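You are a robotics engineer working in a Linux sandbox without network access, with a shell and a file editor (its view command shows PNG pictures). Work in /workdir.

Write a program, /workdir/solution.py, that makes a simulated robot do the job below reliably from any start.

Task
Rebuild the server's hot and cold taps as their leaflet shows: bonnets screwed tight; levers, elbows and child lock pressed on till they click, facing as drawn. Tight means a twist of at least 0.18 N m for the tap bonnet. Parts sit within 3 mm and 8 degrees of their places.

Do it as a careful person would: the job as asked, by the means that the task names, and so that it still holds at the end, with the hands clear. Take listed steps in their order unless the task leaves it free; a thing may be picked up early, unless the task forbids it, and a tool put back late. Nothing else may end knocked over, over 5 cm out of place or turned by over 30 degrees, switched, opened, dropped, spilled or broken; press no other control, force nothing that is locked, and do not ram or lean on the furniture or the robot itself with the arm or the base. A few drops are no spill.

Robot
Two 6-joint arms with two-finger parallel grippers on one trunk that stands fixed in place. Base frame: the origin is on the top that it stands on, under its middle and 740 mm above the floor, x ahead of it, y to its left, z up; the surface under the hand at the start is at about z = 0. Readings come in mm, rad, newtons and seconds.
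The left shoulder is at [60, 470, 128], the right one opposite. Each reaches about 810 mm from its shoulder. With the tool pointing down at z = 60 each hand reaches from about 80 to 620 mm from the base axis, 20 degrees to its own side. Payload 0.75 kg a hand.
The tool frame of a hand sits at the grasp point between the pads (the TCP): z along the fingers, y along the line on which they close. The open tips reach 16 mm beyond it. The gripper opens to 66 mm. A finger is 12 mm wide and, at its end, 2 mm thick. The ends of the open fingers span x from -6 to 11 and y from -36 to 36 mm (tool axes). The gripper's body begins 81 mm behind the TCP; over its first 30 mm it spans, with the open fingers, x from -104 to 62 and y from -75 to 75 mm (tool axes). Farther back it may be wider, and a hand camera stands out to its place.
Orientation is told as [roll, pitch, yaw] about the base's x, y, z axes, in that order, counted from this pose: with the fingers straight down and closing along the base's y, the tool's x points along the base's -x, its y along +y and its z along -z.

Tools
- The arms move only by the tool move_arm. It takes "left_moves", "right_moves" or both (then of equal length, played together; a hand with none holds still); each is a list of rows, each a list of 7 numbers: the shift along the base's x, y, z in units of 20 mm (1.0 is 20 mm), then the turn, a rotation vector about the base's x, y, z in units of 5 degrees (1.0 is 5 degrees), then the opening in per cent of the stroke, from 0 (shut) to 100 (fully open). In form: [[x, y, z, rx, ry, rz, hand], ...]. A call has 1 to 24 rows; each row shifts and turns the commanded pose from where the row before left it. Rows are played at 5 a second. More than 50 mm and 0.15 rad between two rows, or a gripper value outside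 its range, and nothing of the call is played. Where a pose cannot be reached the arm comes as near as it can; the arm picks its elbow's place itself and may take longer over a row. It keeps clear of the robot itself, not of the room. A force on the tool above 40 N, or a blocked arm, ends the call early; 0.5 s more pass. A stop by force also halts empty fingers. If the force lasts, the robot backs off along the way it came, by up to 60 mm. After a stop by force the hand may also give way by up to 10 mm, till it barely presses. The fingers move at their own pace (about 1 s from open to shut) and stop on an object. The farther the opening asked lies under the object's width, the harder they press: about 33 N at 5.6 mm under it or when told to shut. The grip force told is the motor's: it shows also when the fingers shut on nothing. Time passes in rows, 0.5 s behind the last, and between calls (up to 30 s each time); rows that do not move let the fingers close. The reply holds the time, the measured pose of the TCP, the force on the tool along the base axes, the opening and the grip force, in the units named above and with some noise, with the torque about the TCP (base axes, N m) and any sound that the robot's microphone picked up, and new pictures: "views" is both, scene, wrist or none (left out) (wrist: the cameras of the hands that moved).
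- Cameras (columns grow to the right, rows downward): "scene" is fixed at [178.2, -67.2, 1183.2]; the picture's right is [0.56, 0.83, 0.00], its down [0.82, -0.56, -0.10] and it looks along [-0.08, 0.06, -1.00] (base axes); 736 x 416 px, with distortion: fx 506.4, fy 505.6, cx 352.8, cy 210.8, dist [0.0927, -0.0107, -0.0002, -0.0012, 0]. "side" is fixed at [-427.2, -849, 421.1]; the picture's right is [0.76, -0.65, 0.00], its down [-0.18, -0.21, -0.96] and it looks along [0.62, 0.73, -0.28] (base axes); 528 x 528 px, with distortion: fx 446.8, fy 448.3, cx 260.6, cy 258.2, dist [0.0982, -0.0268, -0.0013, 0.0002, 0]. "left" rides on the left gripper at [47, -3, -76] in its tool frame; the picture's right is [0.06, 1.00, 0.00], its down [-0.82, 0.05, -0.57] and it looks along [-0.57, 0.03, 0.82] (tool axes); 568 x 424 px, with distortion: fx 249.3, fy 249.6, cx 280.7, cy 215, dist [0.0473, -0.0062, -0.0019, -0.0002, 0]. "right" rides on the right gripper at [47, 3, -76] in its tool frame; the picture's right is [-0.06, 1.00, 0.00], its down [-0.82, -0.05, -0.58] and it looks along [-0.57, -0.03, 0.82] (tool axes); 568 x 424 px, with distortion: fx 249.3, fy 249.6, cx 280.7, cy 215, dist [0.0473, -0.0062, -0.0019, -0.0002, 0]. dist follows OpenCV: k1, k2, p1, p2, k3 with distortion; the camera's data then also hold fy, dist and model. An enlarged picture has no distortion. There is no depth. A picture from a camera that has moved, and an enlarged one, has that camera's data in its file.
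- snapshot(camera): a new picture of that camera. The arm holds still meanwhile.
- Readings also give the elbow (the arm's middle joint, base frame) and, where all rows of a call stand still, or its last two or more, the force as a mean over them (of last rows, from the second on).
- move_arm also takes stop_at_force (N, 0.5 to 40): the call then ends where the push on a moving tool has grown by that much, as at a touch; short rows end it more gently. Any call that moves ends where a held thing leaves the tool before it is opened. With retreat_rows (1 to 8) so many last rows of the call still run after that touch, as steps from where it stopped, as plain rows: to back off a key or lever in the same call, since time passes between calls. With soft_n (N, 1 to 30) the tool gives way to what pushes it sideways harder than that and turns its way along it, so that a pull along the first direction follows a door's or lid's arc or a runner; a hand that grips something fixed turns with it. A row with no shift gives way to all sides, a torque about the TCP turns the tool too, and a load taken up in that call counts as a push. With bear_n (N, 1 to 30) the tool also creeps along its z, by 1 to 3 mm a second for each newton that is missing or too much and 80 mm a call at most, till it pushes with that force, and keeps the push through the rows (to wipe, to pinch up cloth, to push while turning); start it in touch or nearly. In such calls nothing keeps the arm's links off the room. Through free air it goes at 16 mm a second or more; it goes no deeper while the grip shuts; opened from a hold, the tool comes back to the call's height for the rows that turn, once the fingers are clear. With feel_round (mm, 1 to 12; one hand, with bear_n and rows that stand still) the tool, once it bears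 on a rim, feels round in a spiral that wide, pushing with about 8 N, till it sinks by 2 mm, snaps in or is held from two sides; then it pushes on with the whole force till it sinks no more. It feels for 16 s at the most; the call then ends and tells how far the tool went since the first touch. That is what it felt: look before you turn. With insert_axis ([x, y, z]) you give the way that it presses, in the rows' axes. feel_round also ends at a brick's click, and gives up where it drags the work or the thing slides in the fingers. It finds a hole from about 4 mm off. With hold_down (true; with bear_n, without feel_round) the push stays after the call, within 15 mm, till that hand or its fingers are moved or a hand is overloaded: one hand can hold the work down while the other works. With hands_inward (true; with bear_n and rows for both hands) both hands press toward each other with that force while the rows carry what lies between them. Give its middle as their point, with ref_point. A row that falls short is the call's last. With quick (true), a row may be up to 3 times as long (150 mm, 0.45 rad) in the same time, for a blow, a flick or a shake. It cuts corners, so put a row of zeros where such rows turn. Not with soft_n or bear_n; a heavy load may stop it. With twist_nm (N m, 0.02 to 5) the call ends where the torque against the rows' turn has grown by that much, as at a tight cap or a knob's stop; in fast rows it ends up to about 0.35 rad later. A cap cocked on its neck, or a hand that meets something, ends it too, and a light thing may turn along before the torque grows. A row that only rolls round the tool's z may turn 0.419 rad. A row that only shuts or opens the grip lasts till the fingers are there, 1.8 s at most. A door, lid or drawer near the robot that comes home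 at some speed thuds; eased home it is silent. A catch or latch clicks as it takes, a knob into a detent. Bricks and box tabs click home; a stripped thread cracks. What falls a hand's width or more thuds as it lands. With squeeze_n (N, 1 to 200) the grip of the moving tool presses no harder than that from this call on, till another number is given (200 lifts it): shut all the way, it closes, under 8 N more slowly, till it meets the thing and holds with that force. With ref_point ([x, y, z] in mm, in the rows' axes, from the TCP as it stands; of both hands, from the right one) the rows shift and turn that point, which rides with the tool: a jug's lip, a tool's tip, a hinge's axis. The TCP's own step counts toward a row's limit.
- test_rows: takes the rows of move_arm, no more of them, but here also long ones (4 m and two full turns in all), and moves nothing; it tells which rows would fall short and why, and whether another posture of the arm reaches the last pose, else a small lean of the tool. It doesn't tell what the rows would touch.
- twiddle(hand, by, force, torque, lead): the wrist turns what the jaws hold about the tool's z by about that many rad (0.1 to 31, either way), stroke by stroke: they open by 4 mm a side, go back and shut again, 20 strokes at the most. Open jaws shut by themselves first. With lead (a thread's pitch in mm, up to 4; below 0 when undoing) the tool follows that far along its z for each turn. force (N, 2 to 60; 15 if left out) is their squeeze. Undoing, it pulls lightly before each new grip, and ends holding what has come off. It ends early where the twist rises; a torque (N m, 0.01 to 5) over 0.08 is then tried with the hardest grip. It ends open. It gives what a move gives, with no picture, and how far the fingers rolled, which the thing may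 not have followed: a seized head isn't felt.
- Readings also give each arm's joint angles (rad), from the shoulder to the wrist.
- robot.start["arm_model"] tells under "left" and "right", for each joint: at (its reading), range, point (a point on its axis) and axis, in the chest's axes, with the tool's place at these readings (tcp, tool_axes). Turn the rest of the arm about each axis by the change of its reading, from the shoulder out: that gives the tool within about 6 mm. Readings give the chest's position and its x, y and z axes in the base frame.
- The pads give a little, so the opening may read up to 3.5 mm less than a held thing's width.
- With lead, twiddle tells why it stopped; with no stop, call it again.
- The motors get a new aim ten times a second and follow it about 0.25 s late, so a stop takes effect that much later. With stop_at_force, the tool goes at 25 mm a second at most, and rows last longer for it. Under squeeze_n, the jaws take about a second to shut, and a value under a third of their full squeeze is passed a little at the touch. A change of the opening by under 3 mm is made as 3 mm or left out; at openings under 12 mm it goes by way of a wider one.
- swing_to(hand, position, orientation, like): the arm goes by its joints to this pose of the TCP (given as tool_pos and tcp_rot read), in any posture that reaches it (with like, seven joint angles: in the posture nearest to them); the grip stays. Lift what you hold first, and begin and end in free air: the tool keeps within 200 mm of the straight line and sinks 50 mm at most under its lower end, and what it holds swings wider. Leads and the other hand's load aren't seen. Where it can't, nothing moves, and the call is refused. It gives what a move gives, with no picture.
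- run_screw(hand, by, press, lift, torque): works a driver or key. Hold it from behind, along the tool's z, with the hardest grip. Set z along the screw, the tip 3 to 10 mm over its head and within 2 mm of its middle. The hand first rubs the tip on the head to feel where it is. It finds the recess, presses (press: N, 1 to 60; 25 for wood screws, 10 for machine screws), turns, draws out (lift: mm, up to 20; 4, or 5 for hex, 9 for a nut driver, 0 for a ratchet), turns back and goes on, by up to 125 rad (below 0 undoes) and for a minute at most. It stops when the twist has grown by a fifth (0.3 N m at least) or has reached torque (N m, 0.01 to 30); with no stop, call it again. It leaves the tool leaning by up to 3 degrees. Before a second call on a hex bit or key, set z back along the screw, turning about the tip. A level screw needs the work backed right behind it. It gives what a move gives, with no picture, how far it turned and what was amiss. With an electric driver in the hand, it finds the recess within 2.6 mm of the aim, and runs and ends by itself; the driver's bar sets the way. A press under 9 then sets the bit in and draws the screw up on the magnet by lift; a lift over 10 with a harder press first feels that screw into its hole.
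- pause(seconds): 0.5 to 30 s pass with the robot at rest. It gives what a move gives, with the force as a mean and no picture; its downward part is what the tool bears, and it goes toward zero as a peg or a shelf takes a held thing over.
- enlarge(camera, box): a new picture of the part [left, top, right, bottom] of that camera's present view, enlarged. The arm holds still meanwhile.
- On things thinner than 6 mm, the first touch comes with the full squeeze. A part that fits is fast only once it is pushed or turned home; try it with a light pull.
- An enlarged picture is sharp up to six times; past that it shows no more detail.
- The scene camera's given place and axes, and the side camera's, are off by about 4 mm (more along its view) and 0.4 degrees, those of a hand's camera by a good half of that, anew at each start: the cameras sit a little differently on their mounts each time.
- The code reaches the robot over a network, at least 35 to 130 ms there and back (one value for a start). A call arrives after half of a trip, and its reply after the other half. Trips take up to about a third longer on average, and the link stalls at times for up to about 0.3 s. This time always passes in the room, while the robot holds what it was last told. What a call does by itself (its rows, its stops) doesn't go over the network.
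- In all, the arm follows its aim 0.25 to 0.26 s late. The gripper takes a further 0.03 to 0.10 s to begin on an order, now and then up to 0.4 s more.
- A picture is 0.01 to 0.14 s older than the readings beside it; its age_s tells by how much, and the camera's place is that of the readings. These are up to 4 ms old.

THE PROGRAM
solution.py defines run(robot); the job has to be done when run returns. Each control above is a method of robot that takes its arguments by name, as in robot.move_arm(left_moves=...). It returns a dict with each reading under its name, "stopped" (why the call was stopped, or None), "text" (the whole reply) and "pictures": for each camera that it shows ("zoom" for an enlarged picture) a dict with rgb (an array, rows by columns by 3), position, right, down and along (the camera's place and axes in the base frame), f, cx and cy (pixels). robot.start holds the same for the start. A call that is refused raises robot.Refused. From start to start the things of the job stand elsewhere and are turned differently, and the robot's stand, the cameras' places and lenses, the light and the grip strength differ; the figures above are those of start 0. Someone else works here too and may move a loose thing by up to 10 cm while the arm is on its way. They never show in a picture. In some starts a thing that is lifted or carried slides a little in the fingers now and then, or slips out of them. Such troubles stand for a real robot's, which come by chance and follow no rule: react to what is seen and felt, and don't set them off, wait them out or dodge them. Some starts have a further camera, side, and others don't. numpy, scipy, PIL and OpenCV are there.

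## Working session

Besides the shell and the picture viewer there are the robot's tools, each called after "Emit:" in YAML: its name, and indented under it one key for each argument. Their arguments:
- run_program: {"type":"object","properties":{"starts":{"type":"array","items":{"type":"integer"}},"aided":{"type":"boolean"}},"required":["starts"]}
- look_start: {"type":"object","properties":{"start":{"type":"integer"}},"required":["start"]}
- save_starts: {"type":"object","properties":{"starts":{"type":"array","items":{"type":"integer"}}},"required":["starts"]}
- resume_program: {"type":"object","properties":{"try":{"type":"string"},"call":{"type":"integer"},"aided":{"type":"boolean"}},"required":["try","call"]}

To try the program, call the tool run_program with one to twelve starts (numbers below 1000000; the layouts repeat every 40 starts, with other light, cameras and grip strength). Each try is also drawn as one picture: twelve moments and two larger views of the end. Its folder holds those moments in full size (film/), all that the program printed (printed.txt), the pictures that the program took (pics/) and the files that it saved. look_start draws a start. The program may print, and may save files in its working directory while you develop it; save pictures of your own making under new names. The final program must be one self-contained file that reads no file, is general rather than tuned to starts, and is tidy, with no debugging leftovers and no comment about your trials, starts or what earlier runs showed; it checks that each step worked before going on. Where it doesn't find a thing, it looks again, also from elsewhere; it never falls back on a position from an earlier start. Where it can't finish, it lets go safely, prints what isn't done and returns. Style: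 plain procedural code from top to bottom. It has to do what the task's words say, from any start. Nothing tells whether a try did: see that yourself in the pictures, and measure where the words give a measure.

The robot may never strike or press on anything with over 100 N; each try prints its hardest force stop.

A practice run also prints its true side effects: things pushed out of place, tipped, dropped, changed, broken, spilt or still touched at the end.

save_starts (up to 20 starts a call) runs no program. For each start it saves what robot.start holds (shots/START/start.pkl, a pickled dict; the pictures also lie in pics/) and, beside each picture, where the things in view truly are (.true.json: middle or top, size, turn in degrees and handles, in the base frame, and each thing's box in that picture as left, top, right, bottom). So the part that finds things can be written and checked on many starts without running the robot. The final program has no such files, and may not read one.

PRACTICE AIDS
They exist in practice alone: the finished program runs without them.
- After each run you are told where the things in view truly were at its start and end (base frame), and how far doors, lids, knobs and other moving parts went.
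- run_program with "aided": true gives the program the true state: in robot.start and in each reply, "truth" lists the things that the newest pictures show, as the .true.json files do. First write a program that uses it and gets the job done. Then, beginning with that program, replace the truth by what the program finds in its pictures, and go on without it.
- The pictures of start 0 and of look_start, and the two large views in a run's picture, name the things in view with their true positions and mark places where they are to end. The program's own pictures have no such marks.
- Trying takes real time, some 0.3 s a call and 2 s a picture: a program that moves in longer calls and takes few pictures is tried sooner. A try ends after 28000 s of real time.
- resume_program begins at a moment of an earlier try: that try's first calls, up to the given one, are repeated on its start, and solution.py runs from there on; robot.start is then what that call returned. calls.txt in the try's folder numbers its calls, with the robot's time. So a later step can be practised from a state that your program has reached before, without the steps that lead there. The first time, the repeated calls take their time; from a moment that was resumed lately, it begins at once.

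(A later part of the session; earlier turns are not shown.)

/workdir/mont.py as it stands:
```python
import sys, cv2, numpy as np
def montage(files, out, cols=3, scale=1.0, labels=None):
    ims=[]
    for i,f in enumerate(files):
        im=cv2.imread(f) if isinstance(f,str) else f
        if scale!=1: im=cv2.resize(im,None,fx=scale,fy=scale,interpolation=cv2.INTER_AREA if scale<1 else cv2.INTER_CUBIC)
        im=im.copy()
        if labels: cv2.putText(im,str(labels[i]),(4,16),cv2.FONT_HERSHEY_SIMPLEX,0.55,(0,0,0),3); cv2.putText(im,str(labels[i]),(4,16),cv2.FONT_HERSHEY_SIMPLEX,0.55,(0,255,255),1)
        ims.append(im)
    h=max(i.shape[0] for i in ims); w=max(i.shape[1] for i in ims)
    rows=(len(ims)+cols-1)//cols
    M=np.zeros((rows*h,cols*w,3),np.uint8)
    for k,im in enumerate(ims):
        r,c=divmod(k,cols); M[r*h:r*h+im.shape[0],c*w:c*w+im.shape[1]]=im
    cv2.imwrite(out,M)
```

View /workdir/tmp/a.png

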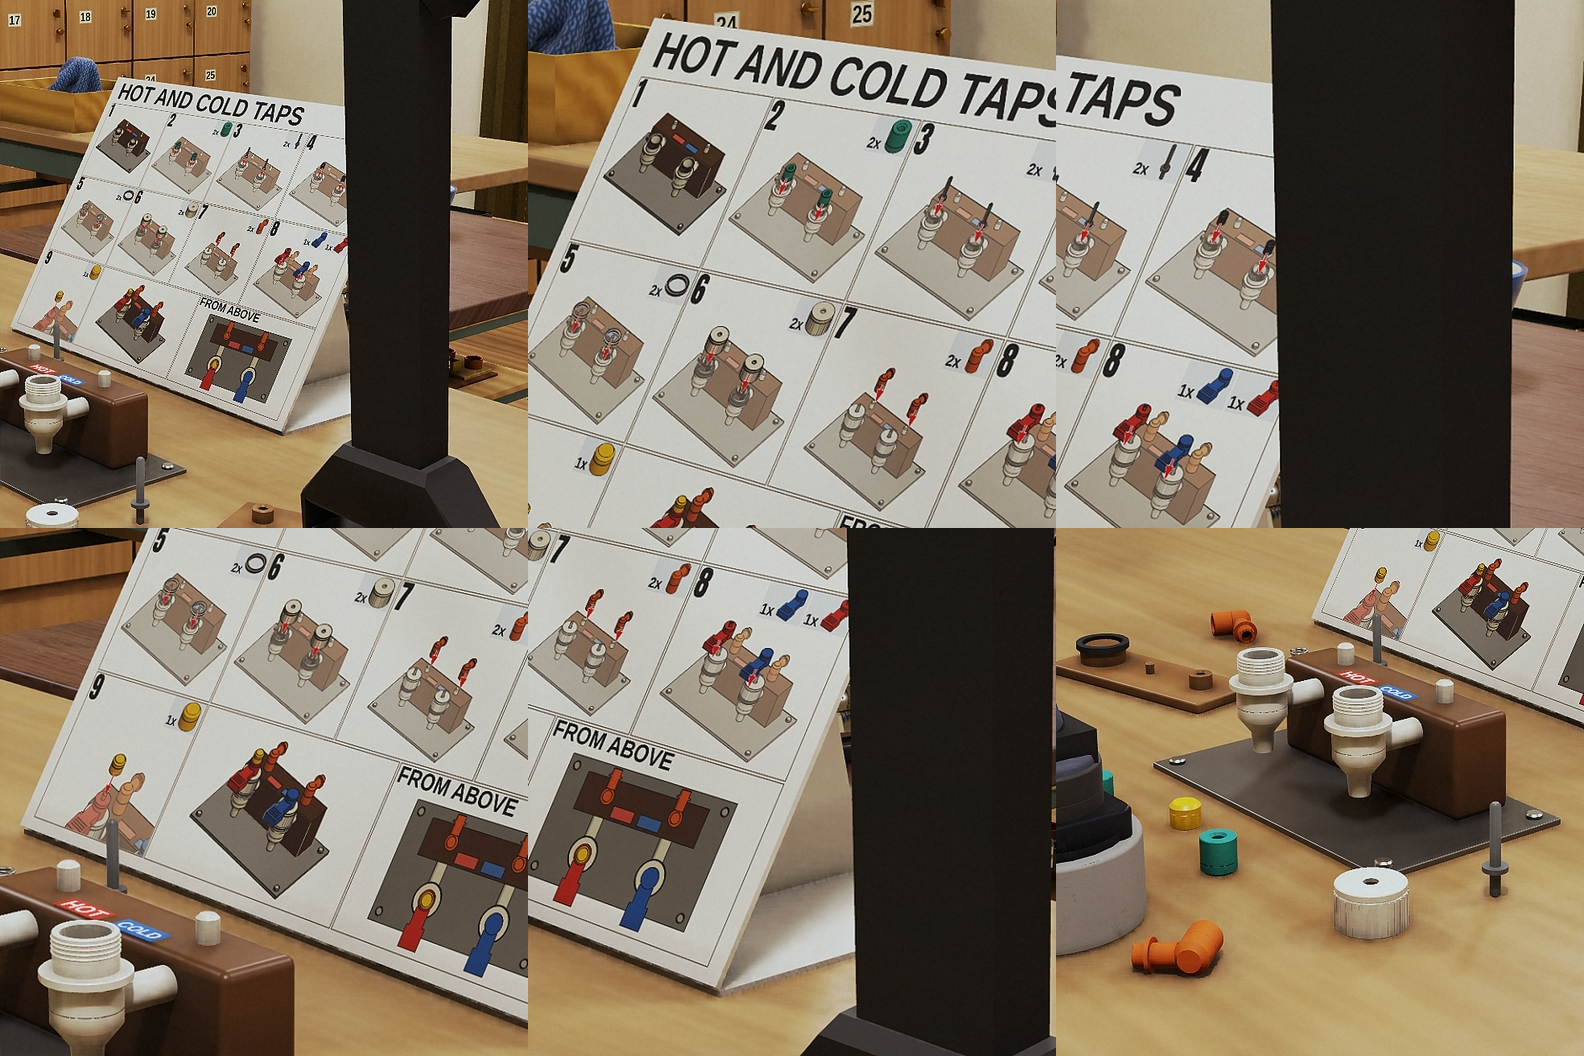

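View /workdir/runs/003_start0/film.png

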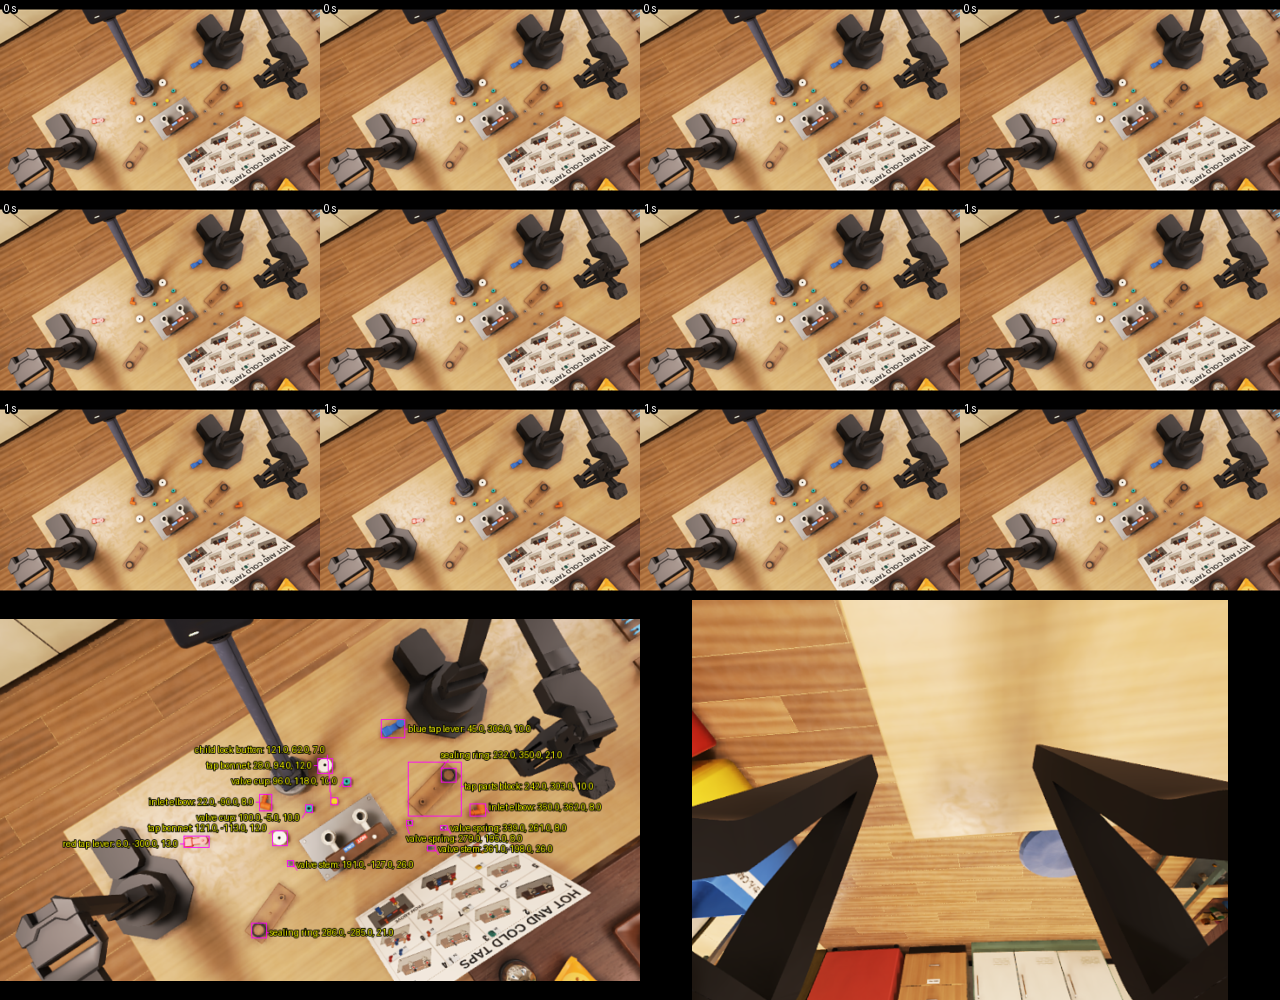

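```bash
cd /workdir; python3 -c "
import json,collections,numpy as np,pickle
D=collections.defaultdict(list)
for i in range(40):
    seen={}
    for c in ['scene','left','right','side']:
        try: t=json.load(open(f'shots/{i}/pics/000_{c}.true.json'))
        except: continue
        for th in t['things']: seen[(th['name'],tuple(th['centre']))]=th
    for th in seen.values(): D[th['name']].append((i,th))
    s=pickle.load(open(f'shots/{i}/start.pkl','rb'))
    p=s['pictures']
    print(i,len(seen),list(p.keys()),'scene',p['scene']['position'],p['scene']['rgb'].shape,p['scene']['f'],'L',s['left_tool_pos'],s['left_tcp_rot'],'R',s['right_tool_pos'],'sh',s['arm_model']['left']['point'][1],s['chest position'],p['left']['f'],p['left']['rgb'].shape)
for n,l in D.items():
    c=np.array([t['centre'] for i,t in l]); 
    print(n,len(l),c.min(0),c.max(0),collections.Counter((tuple(t['size']),t['tilt'],tuple(t['foot_top_z'])) for i,t in l))
"
```

```text
0 16 ['scene', 'right', 'left', 'side'] scene [ 178.2  -67.2 1183.2] (416, 736, 3) 506.4 L [273.5, 408.0, 290.1] [0.004, 0.007, 0.0] R [395.8, -469.8, 204.4] sh [60.0, 470.0, 0.0] [0.1, 0.0, 128.0] 249.3 (424, 568, 3)
1 16 ['scene', 'right', 'left', 'side'] scene [-124.1    8.4 1036.4] (416, 736, 3) 555.9 L [308.8, 174.5, 286.3] [0.008, 0.007, 0.0] R [340.9, -97.3, 245.7] sh [60.0, 470.0, 0.0] [-0.1, -0.1, 127.9] 249.3 (424, 568, 3)
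2 16 ['scene', 'right', 'left', 'side'] scene [ -41.1  235.2 1079.2] (416, 736, 3) 511.8 L [350.5, 55.0, 244.9] [0.012, 0.007, -0.001] R [283.4, -212.7, 308.3] sh [60.0, 470.0, 0.0] [0.2, 0.3, 128.0] 249.3 (424, 568, 3)
3 16 ['scene', 'right', 'left', 'side'] scene [  42.2   36.4 1106.8] (416, 736, 3) 555.0 L [356.2, 431.6, 267.4] [0.004, 0.009, -0.002] R [290.2, -11.8, 244.9] sh [60.0, 470.0, 0.0] [0.0, 0.0, 127.9] 249.3 (424, 568, 3)
4 16 ['scene', 'right', 'left', 'side'] scene [-124.1   11.5 1136.2] (416, 736, 3) 555.9 L [236.9, 345.5, 360.8] [0.004, 0.004, 0.0] R [395.7, -470.5, 204.5] sh [60.0, 470.0, 0.0] [-0.0, 0.0, 128.0] 249.3 (424, 568, 3)
5 16 ['scene', 'right', 'left', 'side'] scene [-121.8   58.6 1060.8] (416, 736, 3) 475.5 L [343.5, 352.9, 284.1] [0.004, 0.007, 0.0] R [395.8, -470.1, 204.4] sh [60.0, 470.0, 0.0] [-0.1, -0.0, 128.1] 249.3 (424, 568, 3)
6 16 ['scene', 'right', 'left', 'side'] scene [-139.9   23.5 1055.6] (416, 736, 3) 555.9 L [288.4, 35.7, 244.5] [0.012, 0.007, -0.002] R [336.2, -249.0, 276.4] sh [60.0, 470.0, 0.0] [-0.1, -0.0, 128.1] 249.3 (424, 568, 3)
7 16 ['scene', 'right', 'left', 'side'] scene [  -6.2  -52.2 1163.3] (416, 736, 3) 392.8 L [312.5, 318.8, 247.9] [0.003, 0.007, 0.0] R [396.1, -469.6, 204.2] sh [60.0, 470.0, 0.0] [-0.1, -0.0, 127.9] 249.3 (424, 568, 3)
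8 16 ['scene', 'right', 'left', 'side'] scene [  10.8  -67.5 1091.4] (416, 736, 3) 442.0 L [340.1, 101.3, 245.9] [0.009, 0.007, -0.002] R [302.8, -183.4, 246.8] sh [60.0, 470.0, 0.0] [-0.0, -0.1, 128.0] 249.3 (424, 568, 3)
9 16 ['scene', 'right', 'left', 'side'] scene [ -39.2 -158.  1094.3] (416, 736, 3) 398.1 L [298.7, 191.0, 308.2] [0.009, 0.007, -0.002] R [351.1, -51.5, 244.4] sh [60.0, 470.0, 0.0] [-0.0, 0.0, 128.0] 249.3 (424, 568, 3)
10 16 ['scene', 'right', 'left', 'side'] scene [ -49.4 -160.6 1118.3] (416, 736, 3) 383.7 L [339.8, 101.6, 245.0] [0.012, 0.007, -0.002] R [309.2, -173.0, 247.3] sh [60.0, 470.0, 0.0] [-0.2, 0.0, 127.9] 249.3 (424, 568, 3)
11 16 ['scene', 'right', 'left', 'side'] scene [ -18.1 -423.  1347. ] (416, 736, 3) 536.3 L [343.1, 89.0, 245.5] [0.009, 0.007, -0.002] R [309.5, -172.9, 246.3] sh [60.0, 470.0, 0.0] [-0.2, 0.1, 128.0] 249.3 (424, 568, 3)
12 16 ['scene', 'right', 'left', 'side'] scene [ -32.2   60.5 1041.9] (416, 736, 3) 536.4 L [329.4, 258.6, 283.8] [0.007, 0.005, -0.002] R [347.4, -71.3, 244.4] sh [60.0, 470.0, 0.0] [-0.1, 0.1, 128.1] 249.3 (424, 568, 3)
13 16 ['scene', 'right', 'left', 'side'] scene [   5.6   23.4 1078.9] (416, 736, 3) 448.2 L [328.5, 133.5, 246.0] [0.009, 0.005, -0.002] R [314.4, -163.5, 246.4] sh [60.0, 470.0, 0.0] [0.0, 0.1, 127.9] 249.3 (424, 568, 3)
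14 16 ['scene', 'right', 'left', 'side'] scene [ -72.8   39.8 1077. ] (416, 736, 3) 555.9 L [331.2, 127.9, 245.3] [0.01, 0.007, -0.002] R [321.5, -149.2, 283.7] sh [60.0, 470.0, 0.0] [0.0, -0.3, 127.9] 249.3 (424, 568, 3)
15 16 ['scene', 'right', 'left', 'side'] scene [ -95.9  190.4 1427.9] (416, 736, 3) 555.9 L [316.8, 159.2, 246.9] [0.007, 0.007, -0.002] R [342.8, -89.7, 245.6] sh [60.0, 470.0, 0.0] [0.0, -0.0, 128.1] 249.3 (424, 568, 3)
16 16 ['scene', 'right', 'left', 'side'] scene [ -62.3  -15.7 1171.2] (416, 736, 3) 510.5 L [295.1, 423.4, 330.7] [0.0, 0.007, 0.0] R [396.1, -470.4, 204.1] sh [60.0, 470.0, 0.0] [-0.1, 0.2, 128.0] 249.3 (424, 568, 3)
17 16 ['scene', 'right', 'left', 'side'] scene [926.5  95.9 814.6] (416, 736, 3) 470.7 L [310.6, 170.7, 246.5] [0.009, 0.007, 0.0] R [342.3, -91.1, 245.3] sh [60.0, 470.0, 0.0] [0.2, 0.0, 127.9] 249.3 (424, 568, 3)
18 16 ['scene', 'right', 'left', 'side'] scene [ -56.8  314.2 1032.4] (416, 736, 3) 555.9 L [307.0, 177.9, 293.9] [0.009, 0.007, -0.002] R [348.4, -66.4, 244.2] sh [60.0, 470.0, 0.0] [0.1, -0.0, 128.1] 249.3 (424, 568, 3)
19 16 ['scene', 'right', 'left', 'side'] scene [  58.2  -98.1 1078.3] (416, 736, 3) 492.4 L [320.1, 270.0, 303.0] [0.005, 0.005, -0.002] R [287.5, -37.6, 244.8] sh [60.0, 470.0, 0.0] [-0.1, -0.0, 128.0] 249.3 (424, 568, 3)
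20 16 ['scene', 'right', 'left', 'side'] scene [ 663.7 -350.8  869.5] (416, 736, 3) 451.2 L [312.1, 168.2, 247.0] [0.009, 0.005, -0.002] R [276.5, -87.5, 294.3] sh [60.0, 470.0, 0.0] [0.0, -0.1, 128.0] 249.3 (424, 568, 3)
21 16 ['scene', 'right', 'left', 'side'] scene [-102.   188.3 1003.8] (416, 736, 3) 555.9 L [390.8, 326.2, 246.7] [0.007, 0.008, -0.001] R [282.6, -66.9, 290.6] sh [60.0, 470.0, 0.0] [0.1, 0.0, 127.8] 249.3 (424, 568, 3)
22 16 ['scene', 'right', 'left', 'side'] scene [ 734.9 -702.7  378. ] (416, 736, 3) 548.2 L [314.2, 163.0, 279.9] [0.009, 0.005, 0.0] R [343.6, -85.3, 244.9] sh [60.0, 470.0, 0.0] [0.0, -0.0, 128.0] 249.3 (424, 568, 3)
23 16 ['scene', 'right', 'left', 'side'] scene [-127.4   80.9 1168.5] (416, 736, 3) 479.0 L [368.8, 460.2, 307.9] [0.002, 0.011, 0.0] R [395.7, -470.3, 204.5] sh [60.0, 470.0, 0.0] [-0.0, -0.1, 128.0] 249.3 (424, 568, 3)
24 16 ['scene', 'right', 'left', 'side'] scene [  10.7 -136.7 1382.8] (416, 736, 3) 555.9 L [308.2, 175.3, 268.5] [0.01, 0.009, -0.002] R [324.8, -141.7, 246.3] sh [60.0, 470.0, 0.0] [0.1, -0.1, 127.9] 249.3 (424, 568, 3)
25 16 ['scene', 'right', 'left', 'side'] scene [ -22.4  -97.1 1116. ] (416, 736, 3) 538.6 L [363.7, 393.0, 277.9] [0.004, 0.008, -0.002] R [395.9, -470.1, 204.3] sh [60.0, 470.0, 0.0] [0.0, 0.0, 128.2] 249.3 (424, 568, 3)
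26 16 ['scene', 'right', 'left', 'side'] scene [ 1.5210e+02 -3.0000e-01  1.1599e+03] (416, 736, 3) 473.9 L [362.9, 358.5, 246.7] [0.005, 0.01, -0.002] R [395.8, -469.7, 204.2] sh [60.0, 470.0, 0.0] [0.1, -0.0, 128.0] 249.3 (424, 568, 3)
27 16 ['scene', 'right', 'left', 'side'] scene [ 551.7  191.4 1069.5] (416, 736, 3) 412.5 L [301.6, 186.6, 281.9] [0.009, 0.008, 0.0] R [344.8, -80.4, 244.9] sh [60.0, 470.0, 0.0] [0.0, -0.2, 128.0] 249.3 (424, 568, 3)
28 16 ['scene', 'right', 'left', 'side'] scene [ 101.7  -85.6 1107.4] (416, 736, 3) 419.5 L [339.0, 103.4, 245.9] [0.009, 0.005, 0.0] R [334.7, -115.2, 246.0] sh [60.0, 470.0, 0.0] [0.2, 0.0, 128.2] 249.3 (424, 568, 3)
29 16 ['scene', 'right', 'left', 'side'] scene [  78.1  191.8 1022.4] (416, 736, 3) 454.5 L [276.0, 222.0, 322.4] [0.007, 0.005, -0.002] R [287.7, -40.7, 285.8] sh [60.0, 470.0, 0.0] [-0.0, -0.0, 127.9] 249.3 (424, 568, 3)
30 16 ['scene', 'right', 'left', 'side'] scene [ 207.9 -176.5 1429.7] (416, 736, 3) 542.7 L [313.6, 164.8, 246.2] [0.009, 0.007, -0.002] R [281.4, -71.4, 278.0] sh [60.0, 470.0, 0.0] [0.1, -0.0, 127.9] 249.3 (424, 568, 3)
31 16 ['scene', 'right', 'left', 'side'] scene [ -67.8   15.7 1012.2] (416, 736, 3) 555.9 L [318.1, 157.1, 282.9] [0.009, 0.007, -0.002] R [324.8, -141.5, 246.0] sh [60.0, 470.0, 0.0] [0.1, -0.0, 128.0] 249.3 (424, 568, 3)
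32 16 ['scene', 'right', 'left', 'side'] scene [ -80.    44.9 1006.9] (416, 736, 3) 555.9 L [347.0, 234.6, 246.9] [0.007, 0.007, -0.001] R [279.1, -78.8, 267.8] sh [60.0, 470.0, 0.0] [-0.0, 0.0, 128.2] 249.3 (424, 568, 3)
33 16 ['scene', 'right', 'left', 'side'] scene [  24.6 -150.3 1105.9] (416, 736, 3) 318.0 L [322.9, 146.7, 246.0] [0.009, 0.007, 0.0] R [338.7, -103.4, 245.4] sh [60.0, 470.0, 0.0] [-0.2, -0.2, 128.1] 249.3 (424, 568, 3)
34 16 ['scene', 'right', 'left', 'side'] scene [ 283.7   34.2 1081.8] (416, 736, 3) 440.4 L [305.2, 180.4, 246.4] [0.009, 0.007, 0.0] R [336.0, -113.0, 245.4] sh [60.0, 470.0, 0.0] [0.2, 0.1, 128.0] 249.3 (424, 568, 3)
35 16 ['scene', 'right', 'left', 'side'] scene [  24.    90.5 1063.5] (416, 736, 3) 479.8 L [309.4, 172.8, 246.7] [0.007, 0.007, 0.0] R [328.7, -133.0, 246.1] sh [60.0, 470.0, 0.0] [-0.0, 0.1, 127.8] 249.3 (424, 568, 3)
36 16 ['scene', 'right', 'left', 'side'] scene [ -29.3   68.1 1055.7] (416, 736, 3) 530.3 L [297.9, 192.0, 281.6] [0.009, 0.007, -0.002] R [275.6, -92.3, 276.0] sh [60.0, 470.0, 0.0] [-0.1, -0.0, 127.9] 249.3 (424, 568, 3)
37 16 ['scene', 'right', 'left', 'side'] scene [-138.    23.1 1014.6] (416, 736, 3) 555.9 L [341.0, 96.3, 245.6] [0.009, 0.008, -0.002] R [308.9, -174.0, 287.3] sh [60.0, 470.0, 0.0] [-0.1, -0.0, 128.0] 249.3 (424, 568, 3)
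38 16 ['scene', 'right', 'left', 'side'] scene [ 109.2  339.8 1058.3] (416, 736, 3) 533.2 L [297.9, 192.3, 303.9] [0.004, 0.007, -0.002] R [338.0, -105.6, 245.2] sh [60.0, 470.0, 0.0] [0.0, -0.1, 128.2] 249.3 (424, 568, 3)
39 16 ['scene', 'right', 'left', 'side'] scene [   6.  -327.9 1106.7] (416, 736, 3) 496.5 L [309.3, 173.4, 297.8] [0.009, 0.007, -0.002] R [343.0, -88.0, 244.3] sh [60.0, 470.0, 0.0] [-0.1, 0.1, 128.0] 249.3 (424, 568, 3)
valve cup 80 [   9. -472.   10.] [518. 472.  10.] Counter({((20.0, 20.0, 20.0), 0, (0.0, 20.0)): 80})
valve stem 80 [   2. -477.   26.] [514. 483.  34.] Counter({((14.0, 14.0, 52.0), 0, (0.0, 52.0)): 72, ((14.0, 14.0, 52.0), 0, (4.0, 56.0)): 7, ((14.0, 14.0, 52.0), 0, (8.0, 60.0)): 1})
valve spring 80 [ -19. -428.    6.] [483. 477.  12.] Counter({((14.0, 14.0, 16.0), 0, (0.0, 16.0)): 74, ((14.0, 14.0, 16.0), 0, (4.0, 20.0)): 4, ((14.0, 14.0, 16.0), 90, (-3.0, 15.0)): 2})
sealing ring 80 [ 217. -393.   21.] [495. 422.  21.] Counter({((37.0, 37.0, 5.0), 0, (18.0, 23.0)): 80})
tap bonnet 80 [ -11. -440.   12.] [566. 432.  12.] Counter({((37.0, 37.0, 23.0), 0, (0.0, 23.0)): 80})
red tap lever 40 [   6. -346.   13.] [505. 144.  13.] Counter({((26.0, 63.0, 26.0), 0, (0.0, 26.0)): 40})
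inlet elbow 80 [ -14. -458.    8.] [498. 472.  10.] Counter({((18.0, 38.0, 28.0), 90, (-3.0, 19.0)): 77, ((18.0, 38.0, 28.0), 90, (0.0, 19.0)): 1, ((18.0, 38.0, 28.0), 90, (-1.0, 20.0)): 1, ((18.0, 38.0, 28.0), 90, (0.0, 20.0)): 1})
blue tap lever 40 [  27. -130.   10.] [498. 388.  10.] Counter({((26.0, 63.0, 19.0), 0, (0.0, 19.0)): 40})
child lock button 40 [ -89. -466.    7.] [467. 123.   7.] Counter({((18.0, 18.0, 14.0), 0, (0.0, 14.0)): 40})
tap parts block 37 [ 221. -289.   10.] [456. 341.  10.] Counter({((150.0, 56.0, 20.0), 0, (0.0, 21.0)): 37})
tap leaflet 3 [ 485. -117.  133.] [502.  -9. 133.] Counter({((420.0, 193.0, 265.0), 0, (0.0, 265.0)): 3})
```

```bash
cd /workdir; python3 -c "
from mont import *
montage(['runs/003_start0/pics/007_zoom.png','runs/003_start0/pics/008_zoom.png'],'tmp/a.png',2)"
```

```text
(no output)
```

View /workdir/tmp/a.png

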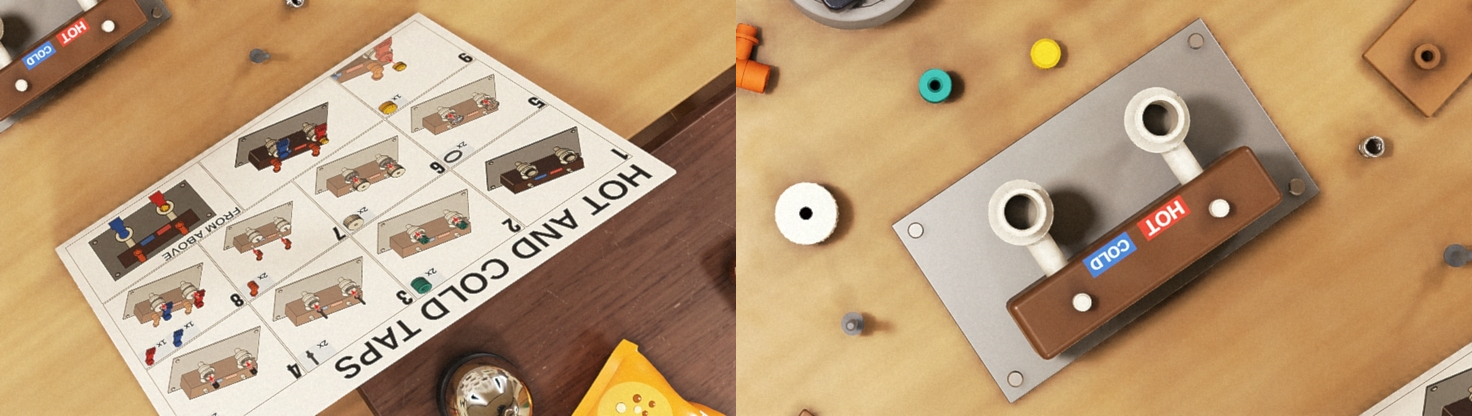

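```bash
cd /workdir; cat > solution.py <<'E'
import numpy as np, pickle, os, sys, time
from scipy.spatial.transform import Rotation as Ro
np.set_printoptions(precision=2,suppress=True,linewidth=200)
LOG=[]
def run(robot):
    print(os.getcwd(), os.listdir('.'), sys.path, os.path.exists('/workdir/mont.py'))
    print({k:list(v.keys()) for k,v in robot.start['pictures'].items()})
    st=robot.start
    cmd=np.array(st['left_tool_pos'])
    def mv(d,rot=(0,0,0),n=None,g=100,hold=0,**kw):
        nonlocal cmd
        d=np.array(d,float); rot=np.array(rot,float)
        if n is None: n=int(max(1,np.ceil(np.linalg.norm(d)/30),np.ceil(np.linalg.norm(rot)/7)))
        rows=[list(d/20/n)+list(rot/5/n)+[g]]*n+[[0,0,0,0,0,0,g]]*hold
        t=time.time()
        r=robot.move_arm(left_moves=rows,**kw)
        cmd=cmd+d
        print('t',r['time'],'d',d,'cmd',cmd,'err',np.array(r['left_tool_pos'])-cmd,'rot',np.degrees(r['left_tcp_rot']),'F',r['left_ft_force'],r['stopped'],round(time.time()-t,1))
        LOG.append(r)
        return r
    r=mv([0,0,0]); print(r['text']); print(r.keys())
    for i in range(2): mv([0,0,0])
    mv([-40,-200,-60])
    mv([0,0,0]); mv([0,0,0])
    r=mv([0,-110,-60],views='wrist'); print(r['text']); print({k:list(v.keys()) for k,v in r['pictures'].items()})
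    mv([0,0,0])
    for ax in range(3):
        for s in [1,1,1,1,1,1,-1,-1,-1,-1,-1,-1]:
            d=np.zeros(3); d[ax]=s
            mv(d)
    mv([0,0,-50],views='wrist')
    r=robot.enlarge(camera='left',box=[142,106,426,318]); print(r['text'])
    mv([0,0,0],g=0,views='wrist')
    r=robot.enlarge(camera='left',box=[213,130,355,236]); print(r['text'])
    pickle.dump(LOG,open('log.pkl','wb'))
E
```

```text
(no output)
```

Emit:
run_program:
  starts: [0]
  aided: true

```text
start 0: the program ran to its end; ended at 42 s after 48 calls; force stops 0; side effects: none; picture: runs/004_start0/film.png
truly, at the start (base frame, mm): valve cup middle [96.0, 118.0, 10.0], turned -171.0 degrees; valve stem middle [361.0, 198.0, 26.0], turned 149.0 degrees; valve spring middle [339.0, 261.0, 8.0], turned 134.0 degrees; sealing ring middle [232.0, 350.0, 21.0], turned -78.0 degrees; valve cup middle [100.0, -5.0, 10.0], turned 144.0 degrees; valve stem middle [191.0, -127.0, 26.0], turned -122.0 degrees; valve spring middle [279.0, 195.0, 8.0], turned -139.0 degrees; sealing ring middle [286.0, -285.0, 21.0], turned -69.0 degrees; tap bonnet middle [28.0, 94.0, 12.0], turned 93.0 degrees; red tap lever middle [6.0, -300.0, 13.0], turned -27.0 degrees; inlet elbow middle [350.0, 362.0, 8.0], turned -113.0 degrees; tap bonnet middle [121.0, -113.0, 12.0], turned -75.0 degrees; blue tap lever middle [45.0, 306.0, 10.0], turned -4.0 degrees; inlet elbow middle [22.0, -90.0, 8.0], turned 131.0 degrees; child lock button middle [121.0, 62.0, 7.0], turned 55.0 degrees; tap parts block middle [242.0, 303.0, 10.0], turned -78.0 degrees
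truly, at the end (base frame, mm): valve cup middle [96.0, 118.0, 10.0], turned -171.0 degrees; valve stem middle [361.0, 198.0, 26.0], turned 149.0 degrees; valve spring middle [339.0, 261.0, 8.0], turned 134.0 degrees; sealing ring middle [232.0, 350.0, 21.0], turned -78.0 degrees; valve cup middle [100.0, -5.0, 10.0], turned 144.0 degrees; valve stem middle [191.0, -127.0, 26.0], turned -122.0 degrees; valve spring middle [279.0, 195.0, 8.0], turned -139.0 degrees; sealing ring middle [286.0, -285.0, 21.0], turned -69.0 degrees; tap bonnet middle [28.0, 94.0, 12.0], turned 93.0 degrees; red tap lever middle [6.0, -300.0, 13.0], turned -27.0 degrees; inlet elbow middle [350.0, 362.0, 8.0], turned -113.0 degrees; tap bonnet middle [121.0, -113.0, 12.0], turned -75.0 degrees; blue tap lever middle [45.0, 306.0, 10.0], turned -4.0 degrees; inlet elbow middle [22.0, -90.0, 8.0], turned 131.0 degrees; child lock button middle [121.0, 62.0, 7.0], turned 55.0 degrees; tap parts block middle [242.0, 303.0, 10.0], turned -78.0 degrees
 err [-1.4 -1.5 -8.5] rot [1.6  0.52 0.11] F [3.0, -7.6, 2.6] None 1.0
t 24.5 d [ 0. -1.  0.] cmd [233.5 103.  170.1] err [-1.4 -0.3 -8.7] rot [1.6  0.52 0.11] F [3.5, -8.8, 3.2] None 0.6
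t 25.4 d [ 0. -1.  0.] cmd [233.5 102.  170.1] err [-1.4  0.8 -8.7] rot [1.6  0.52 0.11] F [0.8, -3.5, 0.0] None 0.7
t 26.2 d [ 0. -1.  0.] cmd [233.5 101.  170.1] err [-1.4  1.8 -8.6] rot [1.6  0.52 0.11] F [-2.3, 3.9, -3.2] None 0.6
t 27.0 d [ 0. -1.  0.] cmd [233.5 100.  170.1] err [-1.3  2.6 -8.3] rot [1.6  0.52 0.11] F [-2.2, 5.7, -3.6] None 0.7
t 27.8 d [ 0. -1.  0.] cmd [233.5  99.  170.1] err [-1.   2.4 -7.2] rot [1.32 0.29 0.11] F [-2.4, 6.7, -3.9] None 0.7
t 28.7 d [ 0. -1.  0.] cmd [233.5  98.  170.1] err [-0.4  2.2 -4.8] rot [1.09 0.17 0.06] F [-3.0, 7.9, -4.3] None 0.7
t 29.5 d [0. 0. 1.] cmd [233.5  98.  171.1] err [-0.5  1.9 -5.6] rot [1.09 0.17 0.06] F [-0.4, 5.0, -2.9] None 1.0
t 30.3 d [0. 0. 1.] cmd [233.5  98.  172.1] err [-0.8  2.3 -6.5] rot [1.2  0.29 0.06] F [-2.7, 7.0, -4.4] None 0.7
t 31.2 d [0. 0. 1.] cmd [233.5  98.  173.1] err [-0.3  2.1 -6.1] rot [1.2  0.29 0.06] F [-2.8, 8.0, -4.3] None 0.7
t 32.0 d [0. 0. 1.] cmd [233.5  98.  174.1] err [-0.6  2.  -5.7] rot [1.2  0.29 0.06] F [-3.7, 6.8, -4.4] None 0.7
t 32.8 d [0. 0. 1.] cmd [233.5  98.  175.1] err [-0.6  2.1 -6.1] rot [1.32 0.29 0.11] F [-3.0, 6.8, -4.9] None 0.7
t 33.7 d [0. 0. 1.] cmd [233.5  98.  176.1] err [-0.5  2.  -6.8] rot [1.32 0.29 0.11] F [-2.0, 5.8, -4.3] None 0.7
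t 34.5 d [ 0.  0. -1.] cmd [233.5  98.  175.1] err [-0.5  1.8 -5.6] rot [1.2  0.29 0.11] F [-1.5, 3.3, -2.3] None 0.7
t 35.3 d [ 0.  0. -1.] cmd [233.5  98.  174.1] err [-0.4  1.7 -4.6] rot [1.2  0.29 0.11] F [-1.9, 3.8, -1.5] None 0.9
t 36.1 d [ 0.  0. -1.] cmd [233.5  98.  173.1] err [-0.1  1.1 -3.5] rot [1.09 0.17 0.11] F [-0.2, 0.8, 0.3] None 0.6
t 37.0 d [ 0.  0. -1.] cmd [233.5  98.  172.1] err [-0.1  0.6 -2.5] rot [0.92 0.11 0.11] F [0.1, -1.3, 2.6] None 0.6
t 37.8 d [ 0.  0. -1.] cmd [233.5  98.  171.1] err [ 0.1  0.1 -1.7] rot [0.8  0.11 0.11] F [0.4, -1.0, 1.7] None 0.7
t 38.6 d [ 0.  0. -1.] cmd [233.5  98.  170.1] err [ 0.2  0.1 -1. ] rot [0.69 0.   0.11] F [1.8, -3.9, 4.3] None 0.6
t 39.6 d [  0.   0. -50.] cmd [233.5  98.  120.1] err [-0.2  1.   2.4] rot [ 0.29 -0.11  0.11] F [1.9, -1.3, 3.4] None 1.3
2.01 times; it has an f, cx and cy of its own
t 41.4 d [0. 0. 0.] cmd [233.5  98.  120.1] err [-0.8  1.4 -1.6] rot [0.4  0.   0.11] F [0.6, -2.7, 2.5] None 1.7
4.00 times; it has an f, cx and cy of its own
```

```bash
cd /workdir; d=$(ls -d runs/* | tail -1); cut -c1-900 $d/printed.txt; ls $d $d/pics
```

```text
{'scene': ['position', 'right', 'down', 'along', 'f', 'cx', 'cy', 'fy', 'dist', 'model', 'age_s', 'rgb'], 'right': ['position', 'right', 'down', 'along', 'f', 'cx', 'cy', 'fy', 'dist', 'model', 'age_s', 'rgb'], 'left': ['position', 'right', 'down', 'along', 'f', 'cx', 'cy', 'fy', 'dist', 'model', 'age_s', 'rgb'], 'side': ['position', 'right', 'down', 'along', 'f', 'cx', 'cy', 'fy', 'dist', 'model', 'age_s', 'rgb']}
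t 0.8 d [0. 0. 0.] cmd [273.5 408.  290.1] err [-0.1 -0.1  0.1] rot [0.23 0.4  0.  ] F [-1.2, -0.6, -2.4] None 0.6
time: 0.8
left_tool_pos: [273.4, 407.9, 290.2]
left_tcp_rot: [0.004, 0.007, 0.0]
left_ft_force: [-1.2, -0.6, -2.4]
left_mean force: [-1.25, -0.13, -1.79]
left_torque: [0.02, -0.18, 0.01]
left_width: 65.9
left_gripper_force: 0.0
left_joint angles: [0.284, -0.424, 0.0, 1.78, 0.0, 1.794, 0.283]
left_elbow: [-6.8, 489.0, 426.0]
right_tool_pos: [395.9, -469.9, 204.3]
right_tcp_rot: [0.0, 0.009, 0.003]
right_ft_force: [1.4, 1.0, 1.3]
right_mean force: [1.51, -0.11, 1.69]
right_torque: [0.08, 0.23, 0.03]
right_width: 65.9
right_gripper_force: 0.0
right_joint angles: [0.0, -0.068, 0.0, 1.73, 0.0, 1.491, -0.003]
right_elbow: [98.9, -470.0, 430.9]
left joints allow a turn about the tool's z of: [3.316, -2.618]
chest position: [0.1, 0.0, 128.0]
chest axes: [[1.0, 0.0, 0.0], [0.0, 1.0, 0.0], [0.0, 0.0, 1.0]]
dict_keys(['stopped', 'text', 'time', 'left_tool_pos', 'left_tcp_rot', 'left_ft_force', 'left_mean force', 'left_torque', 'left_width', 'left_gripper_force', 'left_joint angles', 'left_elbow', 'right_tool_pos', 'right_tcp_rot', 'right_ft_force', 'right_mean force', 'right_torque', 'right_width', 'right_gripper_force', 'right_joint angles', 'right_elbow', "left joints allow a turn about the tool's z of", 'chest position', 'chest axes', 'truth', 'pictures'])
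t 1.6 d [0. 0. 0.] cmd [273.5 408.  290.1] err [ 0.  -0.1  0.1] rot [0.23 0.4  0.  ] F [-1.0, 0.0, -2.2] None 0.6
t 2.5 d [0. 0. 0.] cmd [273.5 408.  290.1] err [0.  0.  0.1] rot [0.23 0.4  0.11] F [0.0, -1.0, -2.3] None 0.7
t 4.7 d [ -40. -200.  -60.] cmd [233.5 208.  230.1] err [-1.8  3.9 -3.6] rot [0.92 0.4  0.17] F [-4.8, 5.6, -3.5] None 1.7
t 5.5 d [0. 0. 0.] cmd [233.5 208.  230.1] err [-1.5  2.8 -3.6] rot [0.8  0.29 0.11] F [-2.2, 5.8, -2.3] None 0.6
t 6.4 d [0. 0. 0.] cmd [233.5 208.  230.1] err [-1.5  2.6 -3.5] rot [0.8  0.29 0.11] F [-1.5, 5.5, -2.4] None 0.9
t 8.0 d [   0. -110.  -60.] cmd [233.5  98.  170.1] err [-2.1  4.9 -4.8] rot [1.15 0.29 0.11] F [-2.7, 8.9, -2.2] None 1.9
time: 8.0
left_tool_pos: [231.4, 102.9, 165.3]
left_tcp_rot: [0.02, 0.005, 0.002]
left_ft_force: [-2.7, 8.9, -2.2]
left_torque: [0.2, 0.13, 0.0]
left_width: 65.9
left_gripper_force: 0.1
left_joint angles: [1.136, 0.182, 0.0, 1.546, -0.003, 1.433, 1.138]
left_elbow: [108.0, 368.1, 411.9]
right_tool_pos: [395.9, -469.9, 204.0]
right_tcp_rot: [0.0, 0.009, 0.003]
right_ft_force: [0.9, 0.4, 1.0]
right_torque: [0.05, 0.14, 0.01]
right_width: 65.9
right_gripper_force: 0.1
right_joint angles: [0.0, -0.068, 0.0, 1.731, 0.0, 1.489, -0.003]
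right_elbow: [98.9, -470.0, 430.9]
left joints allow a turn about the tool's z of: [4.189, -1.92]
chest position: [0.1, 0.0, 128.0]
chest axes: [[1.0, 0.0, 0.0], [0.0, 1.0, 0.0], [0.0, 0.0, 1.0]]
{'left': ['position', 'right', 'down', 'along', 'f', 'cx', 'cy', 'fy', 'dist', 'model', 'age_s', 'rgb']}
t 8.8 d [0. 0. 0.] cmd [233.5  98.  170.1] err [-1.8  4.1 -5.1] rot [1.15 0.29 0.11] F [-3.3, 9.6, -2.1] None 0.7
t 9.6 d [1. 0. 0.] cmd [234.5  98.  170.1] err [-2.4  2.7 -4.3] rot [0.92 0.17 0.11] F [-3.4, 9.0, -4.6] None 0.6
t 10.5 d [1. 0. 0.] cmd [235.5  98.  170.1] err [-3.3  2.6 -4.2] rot [0.92 0.17 0.11] F [-3.8, 8.7, -3.2] None 0.7
t 11.3 d [1. 0. 0.] cmd [236.5  98.  170.1] err [-3.7  2.2 -3.9] rot [0.8  0.11 0.11] F [-4.6, 8.2, -3.2] None 0.8
t 12.1 d [1. 0. 0.] cmd [237.5  98.  170.1] err [-3.8  2.  -3.4] rot [0.8  0.11 0.11] F [-5.5, 8.5, -4.7] None 1.0
t 12.9 d [1. 0. 0.] cmd [238.5  98.  170.1] err [-3.   2.  -3.4] rot [0.8  0.11 0.11] F [-5.1, 7.5, -3.3] None 0.6
t 13.8 d [1. 0. 0.] cmd [239.5  98.  170.1] err [-3.   2.1 -2.8] rot [0.8  0.11 0.  ] F [-4.8, 7.5, -3.6] None 0.6
t 14.6 d [-1.  0.  0.] cmd [238.5  98.  170.1] err [-1.9  2.  -2.7] rot [0.8  0.11 0.  ] F [-2.7, 7.3, -3.2] None 0.7
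t 15.4 d [-1.  0.  0.] cmd [237.5  98.  170.1] err [-0.8  1.9 -2.6] rot [0.8  0.11 0.  ] F [-0.9, 3.7, 0.2] None 0.7
t 16.2 d [-1.  0.  0.] cmd [236.5  98.  170.1] err [-0.1  1.7 -2.6] rot [0.8  0.11 0.11] F [-2.5, 4.9, -0.9] None 0.6
t 17.1 d [-1.  0.  0.] cmd [235.5  98.  170.1] err [ 0.3  1.4 -2.9] rot [0.8  0.11 0.11] F [-0.1, 1.2, 1.4] None 0.6
t 17.9 d [-1.  0.  0.] cmd [234.5  98.  170.1] err [ 0.1  0.7 -2.7] rot [0.8  0.11 0.11] F [0.8, -1.7, 3.0] None 1.0
t 18.7 d [-1.  0.  0.] cmd [233.5  98.  170.1] err [-0.3  0.4 -3.3] rot [0.8  0.11 0.11] F [1.0, -0.5, 0.4] None 0.7
t 19.5 d [0. 1. 0.] cmd [233.5  99.  170.1] err [-0.4 -0.5 -3.5] rot [0.8  0.11 0.11] F [3.1, -4.5, 3.0] None 0.7
t 20.4 d [0. 1. 0.] cmd [233.5 100.  170.1] err [-0.9 -0.3 -4.5] rot [1.09 0.17 0.11] F [2.6, -6.2, 3.5] None 0.7
t 21.2 d [0. 1. 0.] cmd [233.5 101.  170.1] err [-0.9 -1.2 -4.7] rot [1.09 0.17 0.11] F [1.9, -5.1, 2.7] None 0.6
t 22.0 d [0. 1. 0.] cmd [233.5 102.  170.1] err [-1.4 -0.9 -7. ] rot [1.43 0.4  0.11] F [3.1, -7.3, 4.0] None 0.7
t 22.9 d [0. 1. 0.] cmd [233.5 103.  170.1] err [-1.4 -1.3 -7.7] rot [1.49 0.4  0.11] F [2.6, -7.9, 2.9] None 0.7
t 23.7 d [0. 1. 0.] cmd [233.5 104.  170.1] err [-1.4 -1.5 -8.5] rot [1.6  0.52 0.11] F [3.0, -7.6, 2.6] None 1.0
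t 24.5 d [ 0. -1.  0.] cmd [233.5 103.  170.1] err [-1.4 -0.3 -8.7] rot [1.6  0.52 0.11] F [3.5, -8.8, 3.2] None 0.6
t 25.4 d [ 0. -1.  0.] cmd [233.5 102.  170.1] err [-1.4  0.8 -8.7] rot [1.6  0.52 0.11] F [0.8, -3.5, 0.0] None 0.7
t 26.2 d [ 0. -1.  0.] cmd [233.5 101.  170.1] err [-1.4  1.8 -8.6] rot [1.6  0.52 0.11] F [-2.3, 3.9, -3.2] None 0.6
t 27.0 d [ 0. -1.  0.] cmd [233.5 100.  170.1] err [-1.3  2.6 -8.3] rot [1.6  0.52 0.11] F [-2.2, 5.7, -3.6] None 0.7
t 27.8 d [ 0. -1.  0.] cmd [233.5  99.  170.1] err [-1.   2.4 -7.2] rot [1.32 0.29 0.11] F [-2.4, 6.7, -3.9] None 0.7
t 28.7 d [ 0. -1.  0.] cmd [233.5  98.  170.1] err [-0.4  2.2 -4.8] rot [1.09 0.17 0.06] F [-3.0, 7.9, -4.3] None 0.7
t 29.5 d [0. 0. 1.] cmd [233.5  98.  171.1] err [-0.5  1.9 -5.6] rot [1.09 0.17 0.06] F [-0.4, 5.0, -2.9] None 1.0
t 30.3 d [0. 0. 1.] cmd [233.5  98.  172.1] err [-0.8  2.3 -6.5] rot [1.2  0.29 0.06] F [-2.7, 7.0, -4.4] None 0.7
t 31.2 d [0. 0. 1.] cmd [233.5  98.  173.1] err [-0.3  2.1 -6.1] rot [1.2  0.29 0.06] F [-2.8, 8.0, -4.3] None 0.7
t 32.0 d [0. 0. 1.] cmd [233.5  98.  174.1] err [-0.6  2.  -5.7] rot [1.2  0.29 0.06] F [-3.7, 6.8, -4.4] None 0.7
t 32.8 d [0. 0. 1.] cmd [233.5  98.  175.1] err [-0.6  2.1 -6.1] rot [1.32 0.29 0.11] F [-3.0, 6.8, -4.9] None 0.7
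t 33.7 d [0. 0. 1.] cmd [233.5  98.  176.1] err [-0.5  2.  -6.8] rot [1.32 0.29 0.11] F [-2.0, 5.8, -4.3] None 0.7
t 34.5 d [ 0.  0. -1.] cmd [233.5  98.  175.1] err [-0.5  1.8 -5.6] rot [1.2  0.29 0.11] F [-1.5, 3.3, -2.3] None 0.7
t 35.3 d [ 0.  0. -1.] cmd [233.5  98.  174.1] err [-0.4  1.7 -4.6] rot [1.2  0.29 0.11] F [-1.9, 3.8, -1.5] None 0.9
t 36.1 d [ 0.  0. -1.] cmd [233.5  98.  173.1] err [-0.1  1.1 -3.5] rot [1.09 0.17 0.11] F [-0.2, 0.8, 0.3] None 0.6
t 37.0 d [ 0.  0. -1.] cmd [233.5  98.  172.1] err [-0.1  0.6 -2.5] rot [0.92 0.11 0.11] F [0.1, -1.3, 2.6] None 0.6
t 37.8 d [ 0.  0. -1.] cmd [233.5  98.  171.1] err [ 0.1  0.1 -1.7] rot [0.8  0.11 0.11] F [0.4, -1.0, 1.7] None 0.7
t 38.6 d [ 0.  0. -1.] cmd [233.5  98.  170.1] err [ 0.2  0.1 -1. ] rot [0.69 0.   0.11] F [1.8, -3.9, 4.3] None 0.6
t 39.6 d [  0.   0. -50.] cmd [233.5  98.  120.1] err [-0.2  1.   2.4] rot [ 0.29 -0.11  0.11] F [1.9, -1.3, 3.4] None 1.3
2.01 times; it has an f, cx and cy of its own
t 41.4 d [0. 0. 0.] cmd [233.5  98.  120.1] err [-0.8  1.4 -1.6] rot [0.4  0.   0.11] F [0.6, -2.7, 2.5] None 1.7
4.00 times; it has an f, cx and cy of its own
runs/004_start0:
calls.txt
film
film.png
log.pkl
pics
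printed.txt
solution.py

runs/004_start0/pics:
000_left.json
000_left.png
000_right.json
000_right.png
000_scene.json
000_scene.png
000_side.json
000_side.png
008_left.json
008_left.png
051_left.json
051_left.png
053_zoom.json
053_zoom.png
054_left.json
054_left.png
055_zoom.json
055_zoom.png
```

```bash
cd /workdir; python3 -c "
from mont import *
d='runs/004_start0/pics/'
montage([d+x+'.png' for x in ['008_left','051_left','053_zoom','054_left','055_zoom']],'tmp/a.png',3)"; cat runs/004_start0/pics/05[35]_zoom.json
```

```text
{"position": [186.3, 96.3, 198.0], "right": [-0.06, 0.9982, 0.0055], "down": [0.8154, 0.0458, 0.5771], "along": [0.5758, 0.0391, -0.8167], "f": 500.0, "cx": 277.4, "cy": 215.9, "age_s": 0.103}{"position": [185.8, 96.8, 194.7], "right": [-0.0604, 0.9982, 0.0081], "down": [0.817, 0.0448, 0.5749], "along": [0.5734, 0.0412, -0.8183], "f": 997.9, "cx": 270.9, "cy": 337.2, "age_s": 0.104}
```

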